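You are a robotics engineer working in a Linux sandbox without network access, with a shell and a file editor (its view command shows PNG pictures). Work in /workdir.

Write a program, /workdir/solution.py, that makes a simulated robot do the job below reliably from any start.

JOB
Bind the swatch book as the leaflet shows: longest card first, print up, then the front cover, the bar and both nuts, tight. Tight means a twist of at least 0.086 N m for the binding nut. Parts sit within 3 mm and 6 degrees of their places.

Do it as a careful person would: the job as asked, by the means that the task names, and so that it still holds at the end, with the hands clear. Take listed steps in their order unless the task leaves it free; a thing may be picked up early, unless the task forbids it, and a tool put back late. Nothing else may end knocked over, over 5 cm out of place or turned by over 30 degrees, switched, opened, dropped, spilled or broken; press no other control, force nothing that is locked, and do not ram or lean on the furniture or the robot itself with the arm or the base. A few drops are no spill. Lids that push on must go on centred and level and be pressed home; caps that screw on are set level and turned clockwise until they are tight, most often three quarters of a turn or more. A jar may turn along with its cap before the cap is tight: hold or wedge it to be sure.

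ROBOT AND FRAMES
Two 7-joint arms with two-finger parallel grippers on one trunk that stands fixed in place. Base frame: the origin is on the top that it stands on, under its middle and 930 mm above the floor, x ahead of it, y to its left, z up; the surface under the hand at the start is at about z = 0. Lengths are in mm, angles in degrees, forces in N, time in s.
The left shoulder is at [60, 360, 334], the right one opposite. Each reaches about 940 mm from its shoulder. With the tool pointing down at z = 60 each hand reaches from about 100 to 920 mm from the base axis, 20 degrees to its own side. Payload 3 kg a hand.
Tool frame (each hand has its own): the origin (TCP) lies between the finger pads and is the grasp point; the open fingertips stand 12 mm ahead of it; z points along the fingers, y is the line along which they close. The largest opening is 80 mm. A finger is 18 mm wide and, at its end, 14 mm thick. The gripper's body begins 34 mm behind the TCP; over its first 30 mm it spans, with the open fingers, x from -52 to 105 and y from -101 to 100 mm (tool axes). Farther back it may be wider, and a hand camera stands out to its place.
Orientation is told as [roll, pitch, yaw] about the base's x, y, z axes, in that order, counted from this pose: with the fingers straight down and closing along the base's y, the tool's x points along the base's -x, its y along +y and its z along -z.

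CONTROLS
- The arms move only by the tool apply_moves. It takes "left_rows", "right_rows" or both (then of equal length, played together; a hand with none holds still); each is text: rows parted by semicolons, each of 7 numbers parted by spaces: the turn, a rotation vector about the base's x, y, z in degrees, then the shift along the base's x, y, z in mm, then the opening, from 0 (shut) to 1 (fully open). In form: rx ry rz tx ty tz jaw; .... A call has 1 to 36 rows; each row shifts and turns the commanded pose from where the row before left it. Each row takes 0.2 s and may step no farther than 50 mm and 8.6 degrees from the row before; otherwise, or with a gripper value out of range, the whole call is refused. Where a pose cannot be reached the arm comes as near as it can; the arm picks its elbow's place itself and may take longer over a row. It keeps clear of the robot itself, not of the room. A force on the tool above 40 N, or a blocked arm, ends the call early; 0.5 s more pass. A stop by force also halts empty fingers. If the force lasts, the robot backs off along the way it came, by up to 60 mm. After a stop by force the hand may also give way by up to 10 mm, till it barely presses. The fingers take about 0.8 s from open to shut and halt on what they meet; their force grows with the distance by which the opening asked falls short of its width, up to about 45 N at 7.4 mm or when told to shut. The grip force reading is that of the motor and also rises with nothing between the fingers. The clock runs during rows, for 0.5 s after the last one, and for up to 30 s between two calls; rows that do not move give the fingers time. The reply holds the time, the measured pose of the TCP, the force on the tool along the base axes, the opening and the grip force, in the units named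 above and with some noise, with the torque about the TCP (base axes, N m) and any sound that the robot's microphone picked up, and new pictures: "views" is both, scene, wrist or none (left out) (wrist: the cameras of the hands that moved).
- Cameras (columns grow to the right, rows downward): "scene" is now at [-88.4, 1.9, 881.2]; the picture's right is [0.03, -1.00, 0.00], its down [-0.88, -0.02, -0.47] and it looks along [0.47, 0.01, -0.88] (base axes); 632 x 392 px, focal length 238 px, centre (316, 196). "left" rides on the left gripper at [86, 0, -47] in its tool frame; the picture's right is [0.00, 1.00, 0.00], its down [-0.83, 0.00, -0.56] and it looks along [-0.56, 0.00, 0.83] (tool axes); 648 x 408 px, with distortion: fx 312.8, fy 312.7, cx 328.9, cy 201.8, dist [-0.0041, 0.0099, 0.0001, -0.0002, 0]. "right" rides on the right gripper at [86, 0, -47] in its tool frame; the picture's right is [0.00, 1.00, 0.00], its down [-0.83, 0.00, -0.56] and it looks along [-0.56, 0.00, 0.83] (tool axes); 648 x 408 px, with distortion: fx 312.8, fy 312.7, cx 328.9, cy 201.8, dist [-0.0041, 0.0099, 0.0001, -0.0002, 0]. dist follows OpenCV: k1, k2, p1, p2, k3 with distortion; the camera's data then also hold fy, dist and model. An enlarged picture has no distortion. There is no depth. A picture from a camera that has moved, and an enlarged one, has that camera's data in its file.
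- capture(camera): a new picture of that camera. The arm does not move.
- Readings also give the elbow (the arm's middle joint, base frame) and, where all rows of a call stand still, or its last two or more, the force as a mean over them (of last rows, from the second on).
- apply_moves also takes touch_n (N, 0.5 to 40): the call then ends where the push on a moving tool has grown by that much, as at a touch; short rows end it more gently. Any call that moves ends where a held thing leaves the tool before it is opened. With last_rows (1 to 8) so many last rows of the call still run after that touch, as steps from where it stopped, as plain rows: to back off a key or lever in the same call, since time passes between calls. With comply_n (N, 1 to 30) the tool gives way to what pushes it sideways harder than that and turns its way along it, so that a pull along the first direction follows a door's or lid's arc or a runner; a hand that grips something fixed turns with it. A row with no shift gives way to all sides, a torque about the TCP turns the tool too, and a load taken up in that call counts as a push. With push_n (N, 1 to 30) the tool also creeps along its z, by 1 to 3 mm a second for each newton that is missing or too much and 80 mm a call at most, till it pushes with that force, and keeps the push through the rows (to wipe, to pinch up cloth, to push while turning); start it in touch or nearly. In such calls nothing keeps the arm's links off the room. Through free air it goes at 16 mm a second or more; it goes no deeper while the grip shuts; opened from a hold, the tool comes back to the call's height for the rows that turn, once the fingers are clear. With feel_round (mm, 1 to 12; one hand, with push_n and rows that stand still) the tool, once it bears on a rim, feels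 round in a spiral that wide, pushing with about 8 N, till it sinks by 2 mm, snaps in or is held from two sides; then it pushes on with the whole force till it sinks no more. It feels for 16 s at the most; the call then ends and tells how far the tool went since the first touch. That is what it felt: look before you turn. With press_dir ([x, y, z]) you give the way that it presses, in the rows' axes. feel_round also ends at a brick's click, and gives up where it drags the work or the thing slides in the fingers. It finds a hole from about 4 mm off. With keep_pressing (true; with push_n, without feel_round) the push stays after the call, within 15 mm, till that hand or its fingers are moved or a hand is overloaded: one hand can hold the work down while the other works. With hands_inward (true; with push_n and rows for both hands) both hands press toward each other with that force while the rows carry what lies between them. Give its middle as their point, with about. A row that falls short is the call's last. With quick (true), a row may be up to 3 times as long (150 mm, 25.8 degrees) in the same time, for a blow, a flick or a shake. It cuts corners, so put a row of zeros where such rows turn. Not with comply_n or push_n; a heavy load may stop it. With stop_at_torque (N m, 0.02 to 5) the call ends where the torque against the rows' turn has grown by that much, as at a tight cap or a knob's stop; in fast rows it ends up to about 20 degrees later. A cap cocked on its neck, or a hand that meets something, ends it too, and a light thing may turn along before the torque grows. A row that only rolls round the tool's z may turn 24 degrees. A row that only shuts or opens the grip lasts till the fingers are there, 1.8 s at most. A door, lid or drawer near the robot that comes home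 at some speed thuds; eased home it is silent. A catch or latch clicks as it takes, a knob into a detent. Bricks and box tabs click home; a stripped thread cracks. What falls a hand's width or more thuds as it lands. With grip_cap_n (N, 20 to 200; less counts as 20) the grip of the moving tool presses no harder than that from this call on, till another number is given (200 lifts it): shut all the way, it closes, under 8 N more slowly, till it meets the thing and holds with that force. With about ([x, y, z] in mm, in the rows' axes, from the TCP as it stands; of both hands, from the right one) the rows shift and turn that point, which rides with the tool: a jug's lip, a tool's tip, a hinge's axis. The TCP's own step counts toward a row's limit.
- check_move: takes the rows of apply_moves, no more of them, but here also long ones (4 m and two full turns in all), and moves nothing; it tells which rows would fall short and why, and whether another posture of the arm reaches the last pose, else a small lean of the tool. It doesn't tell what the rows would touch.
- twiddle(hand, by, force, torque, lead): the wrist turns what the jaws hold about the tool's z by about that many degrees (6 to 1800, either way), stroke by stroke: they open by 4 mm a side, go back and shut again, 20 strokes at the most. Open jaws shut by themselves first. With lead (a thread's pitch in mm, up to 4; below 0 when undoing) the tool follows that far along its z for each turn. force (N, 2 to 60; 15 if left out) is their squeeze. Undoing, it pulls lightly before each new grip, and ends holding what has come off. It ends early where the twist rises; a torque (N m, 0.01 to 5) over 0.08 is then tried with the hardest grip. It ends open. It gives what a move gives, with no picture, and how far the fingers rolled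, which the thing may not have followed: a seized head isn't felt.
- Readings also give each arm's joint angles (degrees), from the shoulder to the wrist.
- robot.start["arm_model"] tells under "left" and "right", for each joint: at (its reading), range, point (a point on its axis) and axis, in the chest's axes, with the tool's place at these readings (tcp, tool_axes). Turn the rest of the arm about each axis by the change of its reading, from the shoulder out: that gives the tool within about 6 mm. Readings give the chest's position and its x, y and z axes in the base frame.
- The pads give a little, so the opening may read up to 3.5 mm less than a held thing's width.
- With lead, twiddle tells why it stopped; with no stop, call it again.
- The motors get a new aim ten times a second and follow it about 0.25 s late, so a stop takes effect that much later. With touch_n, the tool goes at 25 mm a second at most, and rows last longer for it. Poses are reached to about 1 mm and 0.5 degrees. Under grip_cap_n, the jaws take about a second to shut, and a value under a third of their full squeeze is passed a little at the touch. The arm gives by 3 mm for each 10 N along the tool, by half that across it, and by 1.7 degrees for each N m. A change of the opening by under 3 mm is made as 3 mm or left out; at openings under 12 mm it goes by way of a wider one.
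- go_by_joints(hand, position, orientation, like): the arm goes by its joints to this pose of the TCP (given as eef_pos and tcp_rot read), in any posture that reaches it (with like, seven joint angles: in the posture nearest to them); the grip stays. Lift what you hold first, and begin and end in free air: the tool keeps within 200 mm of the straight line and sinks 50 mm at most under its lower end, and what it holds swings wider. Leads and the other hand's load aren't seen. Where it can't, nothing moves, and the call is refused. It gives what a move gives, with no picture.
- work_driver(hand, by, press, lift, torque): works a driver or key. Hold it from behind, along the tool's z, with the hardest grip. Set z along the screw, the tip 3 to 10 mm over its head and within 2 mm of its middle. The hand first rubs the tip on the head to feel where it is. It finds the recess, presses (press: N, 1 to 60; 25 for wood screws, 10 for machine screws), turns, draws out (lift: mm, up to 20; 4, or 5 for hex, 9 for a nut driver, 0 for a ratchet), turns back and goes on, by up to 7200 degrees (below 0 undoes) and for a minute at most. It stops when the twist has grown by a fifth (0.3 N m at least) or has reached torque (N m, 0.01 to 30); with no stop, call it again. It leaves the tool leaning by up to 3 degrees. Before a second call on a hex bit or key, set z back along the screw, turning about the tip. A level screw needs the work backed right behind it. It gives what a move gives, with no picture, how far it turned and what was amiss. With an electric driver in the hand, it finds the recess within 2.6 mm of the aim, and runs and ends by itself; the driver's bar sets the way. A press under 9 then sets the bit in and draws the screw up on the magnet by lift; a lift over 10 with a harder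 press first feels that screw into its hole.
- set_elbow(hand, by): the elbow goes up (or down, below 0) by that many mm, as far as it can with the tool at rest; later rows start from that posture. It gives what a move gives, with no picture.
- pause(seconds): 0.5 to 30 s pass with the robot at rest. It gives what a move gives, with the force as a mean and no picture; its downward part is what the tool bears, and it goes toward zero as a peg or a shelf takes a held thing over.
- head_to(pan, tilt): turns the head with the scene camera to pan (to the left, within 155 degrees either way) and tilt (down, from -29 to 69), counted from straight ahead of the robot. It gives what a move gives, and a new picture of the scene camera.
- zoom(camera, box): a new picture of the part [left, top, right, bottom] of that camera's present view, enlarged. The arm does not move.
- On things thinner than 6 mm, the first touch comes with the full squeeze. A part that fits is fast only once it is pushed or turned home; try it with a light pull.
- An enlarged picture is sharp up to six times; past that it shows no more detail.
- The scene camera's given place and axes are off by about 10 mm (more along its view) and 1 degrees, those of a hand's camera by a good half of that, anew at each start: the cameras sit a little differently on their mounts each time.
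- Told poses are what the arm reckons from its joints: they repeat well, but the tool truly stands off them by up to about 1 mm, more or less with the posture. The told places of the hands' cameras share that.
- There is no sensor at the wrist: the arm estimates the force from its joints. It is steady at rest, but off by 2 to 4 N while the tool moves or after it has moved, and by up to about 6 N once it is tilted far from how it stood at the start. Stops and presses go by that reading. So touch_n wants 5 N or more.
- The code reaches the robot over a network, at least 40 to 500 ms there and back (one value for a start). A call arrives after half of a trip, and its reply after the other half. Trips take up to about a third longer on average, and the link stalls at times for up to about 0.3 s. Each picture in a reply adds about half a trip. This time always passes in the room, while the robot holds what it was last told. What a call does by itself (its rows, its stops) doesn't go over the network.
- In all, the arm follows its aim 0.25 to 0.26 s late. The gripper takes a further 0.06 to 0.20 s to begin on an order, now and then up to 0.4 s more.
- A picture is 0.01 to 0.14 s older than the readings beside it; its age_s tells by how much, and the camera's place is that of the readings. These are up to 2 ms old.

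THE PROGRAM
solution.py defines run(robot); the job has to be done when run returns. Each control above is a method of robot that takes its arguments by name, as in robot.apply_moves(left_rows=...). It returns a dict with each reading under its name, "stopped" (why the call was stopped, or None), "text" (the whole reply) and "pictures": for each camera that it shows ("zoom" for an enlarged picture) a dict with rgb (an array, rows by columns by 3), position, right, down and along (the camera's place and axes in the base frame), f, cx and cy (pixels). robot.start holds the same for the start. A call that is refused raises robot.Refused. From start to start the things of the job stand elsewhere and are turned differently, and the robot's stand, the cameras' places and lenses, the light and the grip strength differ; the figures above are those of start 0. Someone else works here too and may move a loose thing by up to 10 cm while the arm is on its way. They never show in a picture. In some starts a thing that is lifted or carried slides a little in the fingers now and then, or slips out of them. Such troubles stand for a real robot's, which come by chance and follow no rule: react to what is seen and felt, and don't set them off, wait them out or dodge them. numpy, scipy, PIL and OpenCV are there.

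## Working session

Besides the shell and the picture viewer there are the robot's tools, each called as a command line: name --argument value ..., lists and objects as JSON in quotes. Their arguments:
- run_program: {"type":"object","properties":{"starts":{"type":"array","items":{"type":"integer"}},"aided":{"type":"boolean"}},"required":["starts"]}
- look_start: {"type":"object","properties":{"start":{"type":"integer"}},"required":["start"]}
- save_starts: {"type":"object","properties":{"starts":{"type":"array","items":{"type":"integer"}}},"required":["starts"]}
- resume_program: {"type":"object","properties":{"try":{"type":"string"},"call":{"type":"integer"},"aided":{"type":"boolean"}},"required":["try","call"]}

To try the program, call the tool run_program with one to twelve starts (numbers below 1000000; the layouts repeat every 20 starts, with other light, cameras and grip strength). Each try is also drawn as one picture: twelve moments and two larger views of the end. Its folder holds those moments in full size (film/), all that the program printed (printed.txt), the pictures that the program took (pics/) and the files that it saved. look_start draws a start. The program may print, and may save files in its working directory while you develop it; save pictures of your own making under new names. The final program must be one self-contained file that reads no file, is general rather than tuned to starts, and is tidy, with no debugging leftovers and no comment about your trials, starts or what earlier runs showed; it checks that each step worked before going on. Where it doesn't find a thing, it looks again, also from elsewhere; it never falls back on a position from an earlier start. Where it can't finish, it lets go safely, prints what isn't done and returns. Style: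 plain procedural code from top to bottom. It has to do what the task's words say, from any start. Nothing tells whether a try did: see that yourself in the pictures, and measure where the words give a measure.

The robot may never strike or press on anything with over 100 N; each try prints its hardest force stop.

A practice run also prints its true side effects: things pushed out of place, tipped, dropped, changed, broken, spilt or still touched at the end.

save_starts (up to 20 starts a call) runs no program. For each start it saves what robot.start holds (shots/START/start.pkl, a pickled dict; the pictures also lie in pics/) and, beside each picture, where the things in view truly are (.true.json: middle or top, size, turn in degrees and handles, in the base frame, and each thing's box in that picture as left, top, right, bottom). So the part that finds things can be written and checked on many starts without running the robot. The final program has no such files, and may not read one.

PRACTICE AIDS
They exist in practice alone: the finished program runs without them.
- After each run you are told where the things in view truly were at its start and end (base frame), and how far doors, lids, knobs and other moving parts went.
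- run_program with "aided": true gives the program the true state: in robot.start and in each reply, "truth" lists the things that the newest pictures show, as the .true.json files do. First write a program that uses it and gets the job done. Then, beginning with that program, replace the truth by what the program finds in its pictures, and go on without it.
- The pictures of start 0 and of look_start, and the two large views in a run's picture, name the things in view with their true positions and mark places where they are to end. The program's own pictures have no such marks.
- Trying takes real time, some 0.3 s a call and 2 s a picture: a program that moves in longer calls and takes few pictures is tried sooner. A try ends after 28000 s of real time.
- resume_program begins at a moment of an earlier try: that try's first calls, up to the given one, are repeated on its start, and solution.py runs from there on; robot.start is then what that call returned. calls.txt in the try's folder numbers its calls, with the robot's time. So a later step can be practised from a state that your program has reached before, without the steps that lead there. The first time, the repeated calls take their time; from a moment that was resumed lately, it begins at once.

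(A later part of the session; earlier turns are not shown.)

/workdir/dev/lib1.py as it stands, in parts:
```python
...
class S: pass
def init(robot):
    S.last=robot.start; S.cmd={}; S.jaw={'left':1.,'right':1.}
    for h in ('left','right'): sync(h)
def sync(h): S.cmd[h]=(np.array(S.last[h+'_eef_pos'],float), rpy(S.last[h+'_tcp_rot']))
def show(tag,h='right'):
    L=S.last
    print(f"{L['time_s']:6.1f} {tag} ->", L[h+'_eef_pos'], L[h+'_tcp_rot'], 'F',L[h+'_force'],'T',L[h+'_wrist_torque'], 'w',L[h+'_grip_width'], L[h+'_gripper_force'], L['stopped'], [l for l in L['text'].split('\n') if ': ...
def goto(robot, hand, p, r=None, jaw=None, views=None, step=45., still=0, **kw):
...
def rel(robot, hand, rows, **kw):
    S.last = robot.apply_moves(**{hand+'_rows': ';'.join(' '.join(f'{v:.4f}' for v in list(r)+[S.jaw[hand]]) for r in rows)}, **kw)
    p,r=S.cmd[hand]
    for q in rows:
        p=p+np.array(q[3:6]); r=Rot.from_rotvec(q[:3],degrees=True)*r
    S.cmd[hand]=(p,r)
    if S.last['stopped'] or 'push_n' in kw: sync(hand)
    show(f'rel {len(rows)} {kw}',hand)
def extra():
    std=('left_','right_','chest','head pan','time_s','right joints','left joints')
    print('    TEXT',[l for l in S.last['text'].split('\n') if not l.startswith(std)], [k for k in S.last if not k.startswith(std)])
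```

resume_program --try "008_start0" --call 102 --aided true

```text
start 0: the program ran to its end; ended at 441 s after 53 calls; force stops 0; side effects: swatch nut is still touched; picture: runs/009_start0/film.png
truly, at the start (base frame, mm): back cover middle [325.0, 5.0, 34.0], turned -90.0 degrees; red sample card middle [435.0, -107.0, 21.0], turned -90.0 degrees; blue sample card middle [310.0, 195.0, 21.0], turned -90.0 degrees; green sample card middle [305.0, -185.0, 21.0], turned -90.0 degrees; white sample card middle [450.0, 117.0, 21.0], turned -90.0 degrees; purple sample card middle [295.0, 117.0, 21.0], turned -90.0 degrees; orange sample card middle [460.0, -185.0, 21.0], turned -90.0 degrees; yellow sample card middle [465.0, 195.0, 21.0], turned -90.0 degrees; front cover middle [280.0, -107.0, 21.0], turned -90.0 degrees; binding bar middle [450.0, 5.0, 15.0], turned 0.0 degrees; binding nut middle [505.0, 33.0, 17.0], turned -90.0 degrees; binding nut middle [488.0, -5.0, 17.0], turned 88.0 degrees; sponge middle [510.0, -310.0, 16.0]; printed sheet middle [555.0, 509.0, 113.0], its own corners [[750.0, 316.0, 113.0], [658.0, 764.0, 113.0], [359.0, 702.0, 113.0], [452.0, 255.0, 113.0]], 100% lying open; outsize tag pack middle [390.0, -300.0, 18.0], turned 174.0 degrees; printed sheet middle [555.0, 513.0, 114.0], its own corners [[749.0, 318.0, 114.0], [660.0, 766.0, 114.0], [361.0, 707.0, 114.0], [450.0, 259.0, 114.0]], 100% lying open
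truly, at the end (base frame, mm): back cover middle [325.0, 5.0, 34.0], turned -90.0 degrees; red sample card middle [330.0, 5.0, 17.0], turned -90.0 degrees; blue sample card middle [335.0, 5.0, 20.0], turned -90.0 degrees; green sample card middle [340.0, 5.0, 23.0], turned -90.0 degrees; white sample card middle [344.0, 5.0, 26.0], turned -90.0 degrees; purple sample card middle [350.0, 5.0, 29.0], turned -90.0 degrees; orange sample card middle [355.0, 5.0, 31.0], turned -90.0 degrees; yellow sample card middle [360.0, 5.0, 34.0], turned -90.0 degrees; front cover middle [365.0, 5.0, 37.0], turned -91.0 degrees; binding bar middle [372.0, 6.0, 43.0], turned 90.0 degrees; binding nut middle [396.0, 5.0, 53.0], turned -130.0 degrees; binding nut middle [488.0, -5.0, 17.0], turned 88.0 degrees; beige work board middle [375.0, 5.0, 10.0], turned -90.0 degrees; swatch book leaflet middle [672.0, -14.0, 133.0], turned -94.0 degrees; printed sheet middle [555.0, 509.0, 113.0], its own corners [[750.0, 316.0, 113.0], [658.0, 764.0, 113.0], [359.0, 702.0, 113.0], [452.0, 255.0, 113.0]], 100% lying open; printed sheet middle [555.0, 513.0, 114.0], its own corners [[749.0, 318.0, 114.0], [660.0, 766.0, 114.0], [361.0, 707.0, 114.0], [450.0, 259.0, 114.0]], 100% lying open
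5.1 None []
 407.6 rel 4 {} -> [395.4, 5.1, 60.4] [0.1, -0.1, 10.4] F [-0.3, 0.6, 1.8] T [-0.1, -0.18, 0.29] w 18.7 44.7 None []
      nut [396.0, 5.0, 53.0] -34.0 0
 409.7 rel 4 {} -> [395.5, 5.3, 60.1] [0.1, 0.0, 4.4] F [0.1, 0.3, 2.0] T [-0.12, 0.0, 0.37] w 18.7 44.9 None []
 411.4 rel 4 {} -> [395.5, 5.1, 60.0] [0.1, 0.0, -1.3] F [1.0, 0.1, 1.1] T [-0.15, 0.16, 0.26] w 18.7 45.2 None []
 413.0 rel 4 {} -> [395.5, 5.1, 60.0] [0.1, 0.0, -7.5] F [0.7, 0.7, 1.1] T [-0.27, 0.09, 0.23] w 18.7 44.9 None []
      nut [396.0, 5.0, 53.0] -52.0 0
 415.1 rel 4 {} -> [395.5, 5.0, 60.0] [0.1, 0.0, -13.3] F [0.0, 2.2, 0.1] T [-0.34, -0.08, 0.08] w 18.7 44.7 None []
 416.7 rel 4 {} -> [395.5, 5.0, 60.0] [0.1, 0.0, -19.5] F [0.2, 2.4, 0.0] T [-0.33, -0.08, 0.18] w 18.7 45.1 None []
 418.4 rel 4 {} -> [395.4, 5.0, 60.1] [0.1, 0.0, -25.3] F [0.3, 0.7, 0.3] T [-0.22, -0.17, 0.22] w 18.7 44.8 None []
      nut [396.0, 5.0, 53.0] -70.0 0
 420.5 rel 4 {} -> [395.5, 4.9, 60.3] [0.2, -0.1, -31.5] F [-0.8, -0.4, 0.5] T [0.07, -0.24, 0.22] w 18.7 45.2 None []
 422.1 rel 4 {} -> [395.5, 5.0, 60.0] [0.1, 0.0, -37.3] F [-0.5, -0.3, 0.1] T [-0.08, -0.17, 0.4] w 18.7 44.9 None []
 423.7 rel 4 {} -> [395.4, 5.2, 60.4] [0.2, -0.1, -43.3] F [0.0, -0.3, -0.2] T [0.08, -0.16, 0.19] w 18.7 45.6 None []
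      nut [396.0, 5.0, 53.0] -88.0 0
 425.9 rel 4 {} -> [395.6, 4.8, 60.3] [0.2, -0.1, -49.4] F [0.2, -0.5, 0.5] T [0.27, -0.06, 0.26] w 18.7 44.8 None []
 427.5 rel 4 {} -> [395.7, 5.1, 60.1] [0.0, 0.0, -55.2] F [-0.1, 0.4, 1.7] T [0.12, -0.07, 0.22] w 18.7 45.3 None []
 429.1 rel 4 {} -> [395.5, 4.9, 60.4] [0.1, -0.1, -61.1] F [0.0, 0.3, 1.0] T [0.06, -0.18, 0.21] w 18.7 45.4 None []
      nut [396.0, 5.0, 53.0] -105.0 0
 431.2 rel 4 {} -> [395.6, 5.0, 60.0] [0.0, -0.1, -67.1] F [1.4, 0.0, 1.7] T [-0.06, 0.28, 0.31] w 18.7 44.7 None []
 432.9 rel 4 {} -> [395.4, 5.1, 60.1] [0.0, -0.1, -73.2] F [0.0, -0.1, 0.3] T [-0.21, 0.24, 0.39] w 18.7 44.6 None []
 434.5 rel 4 {} -> [395.2, 5.0, 60.3] [0.0, -0.1, -78.8] F [-0.1, 0.4, 0.1] T [-0.04, -0.03, 0.32] w 18.7 44.7 None []
      nut [396.0, 5.0, 53.0] -120.0 0
 436.6 rel 4 {} -> [395.3, 5.0, 60.1] [-0.1, 0.1, -84.9] F [0.8, 0.9, 0.2] T [-0.01, 0.15, 0.44] w 18.7 45.0 None []
 438.3 rel 4 {} -> [395.4, 4.9, 60.0] [-0.1, 0.1, -91.0] F [0.2, -0.3, -0.1] T [0.19, -0.03, 0.48] w 18.7 44.6 None []
 439.9 rel 4 {} -> [395.3, 5.3, 60.2] [0.0, -0.2, -97.2] F [-0.3, -0.1, 0.4] T [0.1, 0.15, 0.47] w 18.9 45.0 None []
      nut [396.0, 5.0, 53.0] -130.0 0
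```

```bash
cd /workdir; R=$(ls -d runs/* | tail -1); cat $R/printed.txt | cut -c1-220
```

```text
 368.8 twiddle -> [395.6, 5.3, 60.4] [0.1, 1.1, -31.5] F [-0.9, 0.9, 0.9] T [-0.2, -0.02, 0.16] w 31.1 0.1 None []
    TEXT ['fingers rolled: 660.0', 'strokes: 5'] ['stopped', 'text', 'fingers rolled', 'strokes', 'truth', 'pictures']
      nut [397.0, 5.0, 53.0] 74.0 0
 373.9 right [395.6, 5.3, 60.4] (0, 0, 118.5) -> [395.5, 5.4, 60.5] [0.2, 0.2, 118.7] F [0.9, 0.9, 0.6] T [-0.11, 0.18, 0.0] w 31.1 0.1 None []
 375.2 right [395.6, 5.3, 60.4] None -> [395.6, 5.4, 60.5] [0.2, 0.2, 118.4] F [1.2, 1.5, 0.8] T [-0.15, 0.18, 0.02] w 18.7 45.0 None []
      nut [396.0, 5.0, 53.0] 74.0 0
 377.3 rel 4 {} -> [395.4, 5.3, 60.5] [0.2, 0.0, 112.8] F [-1.1, 1.2, 1.1] T [-0.16, 0.11, 0.16] w 18.7 45.1 None []
 378.9 rel 4 {} -> [395.6, 5.4, 60.4] [0.2, 0.1, 106.7] F [-0.6, 1.5, 0.1] T [-0.18, -0.11, 0.18] w 18.7 44.9 None []
 380.6 rel 4 {} -> [395.6, 5.5, 60.4] [0.3, 0.2, 100.9] F [-1.3, 0.6, -0.3] T [-0.1, -0.13, 0.21] w 18.7 45.0 None []
      nut [396.0, 5.0, 53.0] 56.0 0
 382.7 rel 4 {} -> [395.6, 5.4, 60.4] [0.3, 0.2, 94.4] F [-1.5, 0.8, 0.7] T [-0.11, 0.0, 0.22] w 18.7 44.6 None []
 384.3 rel 4 {} -> [395.7, 5.4, 60.4] [0.3, 0.2, 88.5] F [-1.1, 0.6, 1.4] T [-0.04, -0.06, 0.19] w 18.7 44.9 None []
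 385.9 rel 4 {} -> [395.7, 5.5, 60.4] [0.3, 0.2, 82.7] F [-0.6, 1.0, -0.1] T [0.15, -0.09, 0.18] w 18.7 45.3 None []
      nut [396.0, 5.0, 53.0] 38.0 0
 388.1 rel 4 {} -> [395.8, 5.4, 60.3] [0.3, 0.2, 76.7] F [-0.6, 0.6, 2.5] T [0.13, -0.12, 0.26] w 18.7 45.0 None []
 389.7 rel 4 {} -> [395.8, 5.4, 60.3] [0.3, 0.2, 70.6] F [-0.2, 2.0, 1.2] T [-0.06, -0.18, 0.33] w 18.7 45.1 None []
 391.4 rel 4 {} -> [395.8, 5.4, 60.3] [0.3, 0.2, 64.7] F [-1.0, 1.9, 0.5] T [-0.19, -0.4, 0.29] w 18.7 45.2 None []
      nut [396.0, 5.0, 53.0] 20.0 0
 393.5 rel 4 {} -> [395.2, 5.5, 60.3] [0.1, 0.0, 58.8] F [-0.4, 0.8, 0.1] T [-0.16, -0.32, 0.28] w 18.7 45.1 None []
 395.2 rel 4 {} -> [395.2, 5.4, 60.3] [0.1, 0.0, 52.7] F [-0.4, 1.6, 0.1] T [-0.2, -0.32, 0.33] w 18.7 44.7 None []
 396.8 rel 4 {} -> [395.3, 5.4, 60.3] [0.1, 0.0, 46.8] F [-0.9, 1.5, 0.0] T [-0.1, -0.29, 0.28] w 18.7 45.0 None []
      nut [396.0, 5.0, 53.0] 2.0 0
 398.9 rel 4 {} -> [395.3, 5.4, 60.2] [0.1, 0.0, 40.6] F [-1.0, 0.3, 0.9] T [-0.03, -0.22, 0.31] w 18.7 45.0 None []
 400.5 rel 4 {} -> [395.4, 5.4, 60.2] [0.1, 0.0, 34.6] F [-0.1, 0.9, -0.4] T [-0.12, -0.16, 0.32] w 18.7 44.8 None []
 402.1 rel 4 {} -> [395.4, 5.2, 60.1] [0.1, 0.0, 28.5] F [-1.4, 1.0, -0.1] T [-0.08, -0.22, 0.23] w 18.7 45.1 None []
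      nut [396.0, 5.0, 53.0] -16.0 0
 404.3 rel 4 {} -> [395.3, 5.6, 60.2] [0.1, 0.0, 22.7] F [-0.2, 1.6, 1.3] T [-0.27, -0.09, 0.26] w 18.7 45.3 None []
 405.9 rel 4 {} -> [395.5, 5.2, 60.1] [0.1, 0.0, 16.7] F [-1.5, 0.6, 0.7] T [-0.17, -0.2, 0.33] w 18.7 45.1 None []
 407.6 rel 4 {} -> [395.4, 5.1, 60.4] [0.1, -0.1, 10.4] F [-0.3, 0.6, 1.8] T [-0.1, -0.18, 0.29] w 18.7 44.7 None []
      nut [396.0, 5.0, 53.0] -34.0 0
 409.7 rel 4 {} -> [395.5, 5.3, 60.1] [0.1, 0.0, 4.4] F [0.1, 0.3, 2.0] T [-0.12, 0.0, 0.37] w 18.7 44.9 None []
 411.4 rel 4 {} -> [395.5, 5.1, 60.0] [0.1, 0.0, -1.3] F [1.0, 0.1, 1.1] T [-0.15, 0.16, 0.26] w 18.7 45.2 None []
 413.0 rel 4 {} -> [395.5, 5.1, 60.0] [0.1, 0.0, -7.5] F [0.7, 0.7, 1.1] T [-0.27, 0.09, 0.23] w 18.7 44.9 None []
      nut [396.0, 5.0, 53.0] -52.0 0
 415.1 rel 4 {} -> [395.5, 5.0, 60.0] [0.1, 0.0, -13.3] F [0.0, 2.2, 0.1] T [-0.34, -0.08, 0.08] w 18.7 44.7 None []
 416.7 rel 4 {} -> [395.5, 5.0, 60.0] [0.1, 0.0, -19.5] F [0.2, 2.4, 0.0] T [-0.33, -0.08, 0.18] w 18.7 45.1 None []
 418.4 rel 4 {} -> [395.4, 5.0, 60.1] [0.1, 0.0, -25.3] F [0.3, 0.7, 0.3] T [-0.22, -0.17, 0.22] w 18.7 44.8 None []
      nut [396.0, 5.0, 53.0] -70.0 0
 420.5 rel 4 {} -> [395.5, 4.9, 60.3] [0.2, -0.1, -31.5] F [-0.8, -0.4, 0.5] T [0.07, -0.24, 0.22] w 18.7 45.2 None []
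 422.1 rel 4 {} -> [395.5, 5.0, 60.0] [0.1, 0.0, -37.3] F [-0.5, -0.3, 0.1] T [-0.08, -0.17, 0.4] w 18.7 44.9 None []
 423.7 rel 4 {} -> [395.4, 5.2, 60.4] [0.2, -0.1, -43.3] F [0.0, -0.3, -0.2] T [0.08, -0.16, 0.19] w 18.7 45.6 None []
      nut [396.0, 5.0, 53.0] -88.0 0
 425.9 rel 4 {} -> [395.6, 4.8, 60.3] [0.2, -0.1, -49.4] F [0.2, -0.5, 0.5] T [0.27, -0.06, 0.26] w 18.7 44.8 None []
 427.5 rel 4 {} -> [395.7, 5.1, 60.1] [0.0, 0.0, -55.2] F [-0.1, 0.4, 1.7] T [0.12, -0.07, 0.22] w 18.7 45.3 None []
 429.1 rel 4 {} -> [395.5, 4.9, 60.4] [0.1, -0.1, -61.1] F [0.0, 0.3, 1.0] T [0.06, -0.18, 0.21] w 18.7 45.4 None []
      nut [396.0, 5.0, 53.0] -105.0 0
 431.2 rel 4 {} -> [395.6, 5.0, 60.0] [0.0, -0.1, -67.1] F [1.4, 0.0, 1.7] T [-0.06, 0.28, 0.31] w 18.7 44.7 None []
 432.9 rel 4 {} -> [395.4, 5.1, 60.1] [0.0, -0.1, -73.2] F [0.0, -0.1, 0.3] T [-0.21, 0.24, 0.39] w 18.7 44.6 None []
 434.5 rel 4 {} -> [395.2, 5.0, 60.3] [0.0, -0.1, -78.8] F [-0.1, 0.4, 0.1] T [-0.04, -0.03, 0.32] w 18.7 44.7 None []
      nut [396.0, 5.0, 53.0] -120.0 0
 436.6 rel 4 {} -> [395.3, 5.0, 60.1] [-0.1, 0.1, -84.9] F [0.8, 0.9, 0.2] T [-0.01, 0.15, 0.44] w 18.7 45.0 None []
 438.3 rel 4 {} -> [395.4, 4.9, 60.0] [-0.1, 0.1, -91.0] F [0.2, -0.3, -0.1] T [0.19, -0.03, 0.48] w 18.7 44.6 None []
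 439.9 rel 4 {} -> [395.3, 5.3, 60.2] [0.0, -0.2, -97.2] F [-0.3, -0.1, 0.4] T [0.1, 0.15, 0.47] w 18.9 45.0 None []
      nut [396.0, 5.0, 53.0] -130.0 0
```

```bash
cd /workdir; tail -2 runs/009_start0/calls.txt; ls -ld --time-style=full-iso runs/*; cat dev/lib1.py > solution.py; cat >> solution.py <<'EOF'
def nut(robot):
    r=robot.capture(camera='right')
    for t in r['truth']:
        if 'nut' in t['name'] and t['centre'][2]>40: print('      nut',t['centre'],t['yaw'],t['tilt'])
def run(robot):
    init(robot); H='right'; S.jaw[H]=31/80
    S.last=robot.twiddle(hand=H,by=1000,force=15,lead=0.8,torque=0.17); show('twiddle'); extra(); sync(H); nut(robot)
    S.last=robot.twiddle(hand=H,by=90,force=15,torque=0.25); show('twiddle'); extra(); sync(H); nut(robot)
    S.last=robot.twiddle(hand=H,by=180,force=60,torque=1.0); show('twiddle'); extra(); sync(H); nut(robot)
    S.last=robot.twiddle(hand=H,by=180,force=60,torque=1.0); show('twiddle'); extra(); sync(H); nut(robot)
    S.last=robot.twiddle(hand=H,by=90,force=15,torque=0.086); show('twiddle'); extra(); sync(H); nut(robot)
EOF
```

```text
154 439.9 s apply_moves
155 440.2 s capture
drwxr-xr-x 3 agent agent 4096 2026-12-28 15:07:45.748484728 +0000 runs/002_start7
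drwxr-xr-x 4 agent agent 4096 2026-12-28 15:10:27.168491537 +0000 runs/003_start0
drwxr-xr-x 4 agent agent 4096 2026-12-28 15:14:19.732501346 +0000 runs/004_start0
drwxr-xr-x 4 agent agent 4096 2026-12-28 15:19:59.996515698 +0000 runs/005_start0
drwxr-xr-x 4 agent agent 4096 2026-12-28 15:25:11.036528817 +0000 runs/006_start0
drwxr-xr-x 4 agent agent 4096 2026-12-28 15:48:06.992586852 +0000 runs/007_start0
drwxr-xr-x 4 agent agent 4096 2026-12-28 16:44:07.920728611 +0000 runs/008_start0
drwxr-xr-x 4 agent agent 4096 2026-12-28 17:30:12.336845209 +0000 runs/009_start0
```

resume_program --try "008_start0" --call 102 --aided true

```text
start 0: the program ran to its end; ended at 455 s after 10 calls; force stops 0; side effects: none; picture: runs/010_start0/film.png
truly, at the start (base frame, mm): back cover middle [325.0, 5.0, 34.0], turned -90.0 degrees; red sample card middle [435.0, -107.0, 21.0], turned -90.0 degrees; blue sample card middle [310.0, 195.0, 21.0], turned -90.0 degrees; green sample card middle [305.0, -185.0, 21.0], turned -90.0 degrees; white sample card middle [450.0, 117.0, 21.0], turned -90.0 degrees; purple sample card middle [295.0, 117.0, 21.0], turned -90.0 degrees; orange sample card middle [460.0, -185.0, 21.0], turned -90.0 degrees; yellow sample card middle [465.0, 195.0, 21.0], turned -90.0 degrees; front cover middle [280.0, -107.0, 21.0], turned -90.0 degrees; binding bar middle [450.0, 5.0, 15.0], turned 0.0 degrees; binding nut middle [505.0, 33.0, 17.0], turned -90.0 degrees; binding nut middle [488.0, -5.0, 17.0], turned 88.0 degrees; sponge middle [510.0, -310.0, 16.0]; printed sheet middle [555.0, 509.0, 113.0], its own corners [[750.0, 316.0, 113.0], [658.0, 764.0, 113.0], [359.0, 702.0, 113.0], [452.0, 255.0, 113.0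]], 100% lying open; outsize tag pack middle [390.0, -300.0, 18.0], turned 174.0 degrees; printed sheet middle [555.0, 513.0, 114.0], its own corners [[749.0, 318.0, 114.0], [660.0, 766.0, 114.0], [361.0, 707.0, 114.0], [450.0, 259.0, 114.0]], 100% lying open
truly, at the end (base frame, mm): back cover middle [325.0, 5.0, 34.0], turned -90.0 degrees; red sample card middle [330.0, 5.0, 16.0], turned -90.0 degrees; blue sample card middle [335.0, 4.0, 19.0], turned -90.0 degrees; green sample card middle [340.0, 4.0, 22.0], turned -90.0 degrees; white sample card middle [345.0, 5.0, 25.0], turned -90.0 degrees; purple sample card middle [350.0, 5.0, 28.0], turned -90.0 degrees; orange sample card middle [355.0, 5.0, 31.0], turned -90.0 degrees; yellow sample card middle [360.0, 5.0, 34.0], turned -90.0 degrees; front cover middle [365.0, 5.0, 37.0], turned -90.0 degrees; binding bar middle [372.0, 5.0, 43.0], turned 90.0 degrees; binding nut middle [396.0, 5.0, 53.0], turned -138.0 degrees; binding nut middle [488.0, -5.0, 17.0], turned 88.0 degrees; beige work board middle [375.0, 5.0, 10.0], turned -90.0 degrees; swatch book leaflet middle [672.0, -14.0, 133.0], turned -94.0 degrees; printed sheet middle [555.0, 509.0, 113.0], its own corners [[750.0, 316.0, 113.0], [658.0, 764.0, 113.0], [359.0, 702.0, 113.0], [452.0, 255.0, 113.0]], 100% lying open; printed sheet middle [555.0, 513.0, 114.0], its own corners [[749.0, 318.0, 114.0], [660.0, 766.0, 114.0], [361.0, 707.0, 114.0], [450.0, 259.0, 114.0]], 100% lying open
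 394.8 twiddle -> [396.0, 5.5, 59.9] [0.5, 0.5, 31.8] F [0.0, 2.1, 1.4] T [-0.13, -0.19, 0.34] w 30.9 0.1 the twist at the wrist rose to the torque asked for []
    TEXT ['fingers rolled: 827.0', 'strokes: 8', 'stopped: the twist at the wrist rose to the torque asked for'] ['stopped', 'text', 'fingers rolled', 'strokes', 'truth', 'pictures']
      nut [396.0, 5.0, 53.0] -103.0 0
 405.1 twiddle -> [395.9, 5.4, 59.9] [-0.3, 0.7, -58.0] F [-0.6, 0.7, 1.5] T [0.0, 0.02, 0.3] w 31.1 0.1 None []
    TEXT ['fingers rolled: 90.0', 'strokes: 2'] ['stopped', 'text', 'fingers rolled', 'strokes', 'truth', 'pictures']
      nut [396.0, 5.0, 53.0] -103.0 0
 422.7 twiddle -> [395.9, 5.2, 59.7] [-0.3, 0.8, -57.8] F [-0.3, -0.3, 1.2] T [0.16, -0.05, 0.1] w 29.6 0.0 None []
    TEXT ['fingers rolled: 180.0', 'strokes: 2'] ['stopped', 'text', 'fingers rolled', 'strokes', 'truth', 'pictures']
      nut [396.0, 5.0, 53.0] -138.0 0
 441.2 twiddle -> [395.1, 5.5, 59.9] [-0.5, 0.9, -57.3] F [-0.9, 0.6, 0.5] T [-0.03, -0.08, 0.36] w 29.6 0.1 None []
    TEXT ['fingers rolled: 180.0', 'strokes: 2'] ['stopped', 'text', 'fingers rolled', 'strokes', 'truth', 'pictures']
      nut [396.0, 5.0, 53.0] -138.0 0
 453.9 twiddle -> [395.5, 5.1, 59.7] [-0.3, 1.0, -64.2] F [0.3, -0.5, 1.6] T [-0.02, 0.02, 0.23] w 31.1 0.1 the twist at the wrist rose to the torque asked for []
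    TEXT ['fingers rolled: 2.0', 'strokes: 2', 'stopped: the twist at the wrist rose to the torque asked for'] ['stopped', 'text', 'fingers rolled', 'strokes', 'truth', 'pictures']
      nut [396.0, 5.0, 53.0] -138.0 0
```

```bash
cd /workdir; R=$(ls -d runs/* | tail -1); cat $R/printed.txt | cut -c1-320
```

```text
 394.8 twiddle -> [396.0, 5.5, 59.9] [0.5, 0.5, 31.8] F [0.0, 2.1, 1.4] T [-0.13, -0.19, 0.34] w 30.9 0.1 the twist at the wrist rose to the torque asked for []
    TEXT ['fingers rolled: 827.0', 'strokes: 8', 'stopped: the twist at the wrist rose to the torque asked for'] ['stopped', 'text', 'fingers rolled', 'strokes', 'truth', 'pictures']
      nut [396.0, 5.0, 53.0] -103.0 0
 405.1 twiddle -> [395.9, 5.4, 59.9] [-0.3, 0.7, -58.0] F [-0.6, 0.7, 1.5] T [0.0, 0.02, 0.3] w 31.1 0.1 None []
    TEXT ['fingers rolled: 90.0', 'strokes: 2'] ['stopped', 'text', 'fingers rolled', 'strokes', 'truth', 'pictures']
      nut [396.0, 5.0, 53.0] -103.0 0
 422.7 twiddle -> [395.9, 5.2, 59.7] [-0.3, 0.8, -57.8] F [-0.3, -0.3, 1.2] T [0.16, -0.05, 0.1] w 29.6 0.0 None []
    TEXT ['fingers rolled: 180.0', 'strokes: 2'] ['stopped', 'text', 'fingers rolled', 'strokes', 'truth', 'pictures']
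      nut [396.0, 5.0, 53.0] -138.0 0
 441.2 twiddle -> [395.1, 5.5, 59.9] [-0.5, 0.9, -57.3] F [-0.9, 0.6, 0.5] T [-0.03, -0.08, 0.36] w 29.6 0.1 None []
    TEXT ['fingers rolled: 180.0', 'strokes: 2'] ['stopped', 'text', 'fingers rolled', 'strokes', 'truth', 'pictures']
      nut [396.0, 5.0, 53.0] -138.0 0
 453.9 twiddle -> [395.5, 5.1, 59.7] [-0.3, 1.0, -64.2] F [0.3, -0.5, 1.6] T [-0.02, 0.02, 0.23] w 31.1 0.1 the twist at the wrist rose to the torque asked for []
    TEXT ['fingers rolled: 2.0', 'strokes: 2', 'stopped: the twist at the wrist rose to the torque asked for'] ['stopped', 'text', 'fingers rolled', 'strokes', 'truth', 'pictures']
      nut [396.0, 5.0, 53.0] -138.0 0
```

```bash
cd /workdir; cat dev/lib1.py > solution.py; cat >> solution.py <<'EOF'
def run(robot):
    init(robot); H='right'
    x,y,_=[t for t in robot.start['truth'] if t['name']=='back cover'][0]['centre']
    log=[]
    def keep(tag):
        L=S.last
        log.append(dict(tag=tag,pic=L['pictures'][H],pos=L[H+'_eef_pos'],rot=L[H+'_tcp_rot'],joints=L[H+'_joint angles'],truth=L['truth'],width=L[H+'_grip_width']))
    def roll(a,tag):
        n=int(np.ceil(abs(a)/24)); rel(robot,H,[[0,0,a/n,0,0,0]]*n+[[0]*6],views='wrist'); keep(tag)
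    goto(robot,'left',[420,y+430,350])
    goto(robot,H,[x+130,y,300],(0,-0,0),views='both',still=1); keep('survey')
    scene=S.last['pictures']['scene']
    goto(robot,H,[x+55,y,110],(0,0,0),views='wrist',still=1); keep('y0')
    roll(90,'y90'); roll(90,'y180')
    goto(robot,H,[x+10,y,100],(0,20,180),views='wrist',still=1); keep('y180lean')
    goto(robot,H,[x+55,y,110],(0,0,180))
    roll(-240,'y-60')
    goto(robot,H,[x+75,y,100],(0,25,0),views='wrist',still=1); keep('y0lean')
    goto(robot,H,[x+165,y,85],(0,0,0),views='wrist',still=1); keep('nuts')
    pickle.dump(dict(log=log,scene=scene,start=robot.start),open('log.pkl','wb'))
EOF
```

```text
(no output)
```

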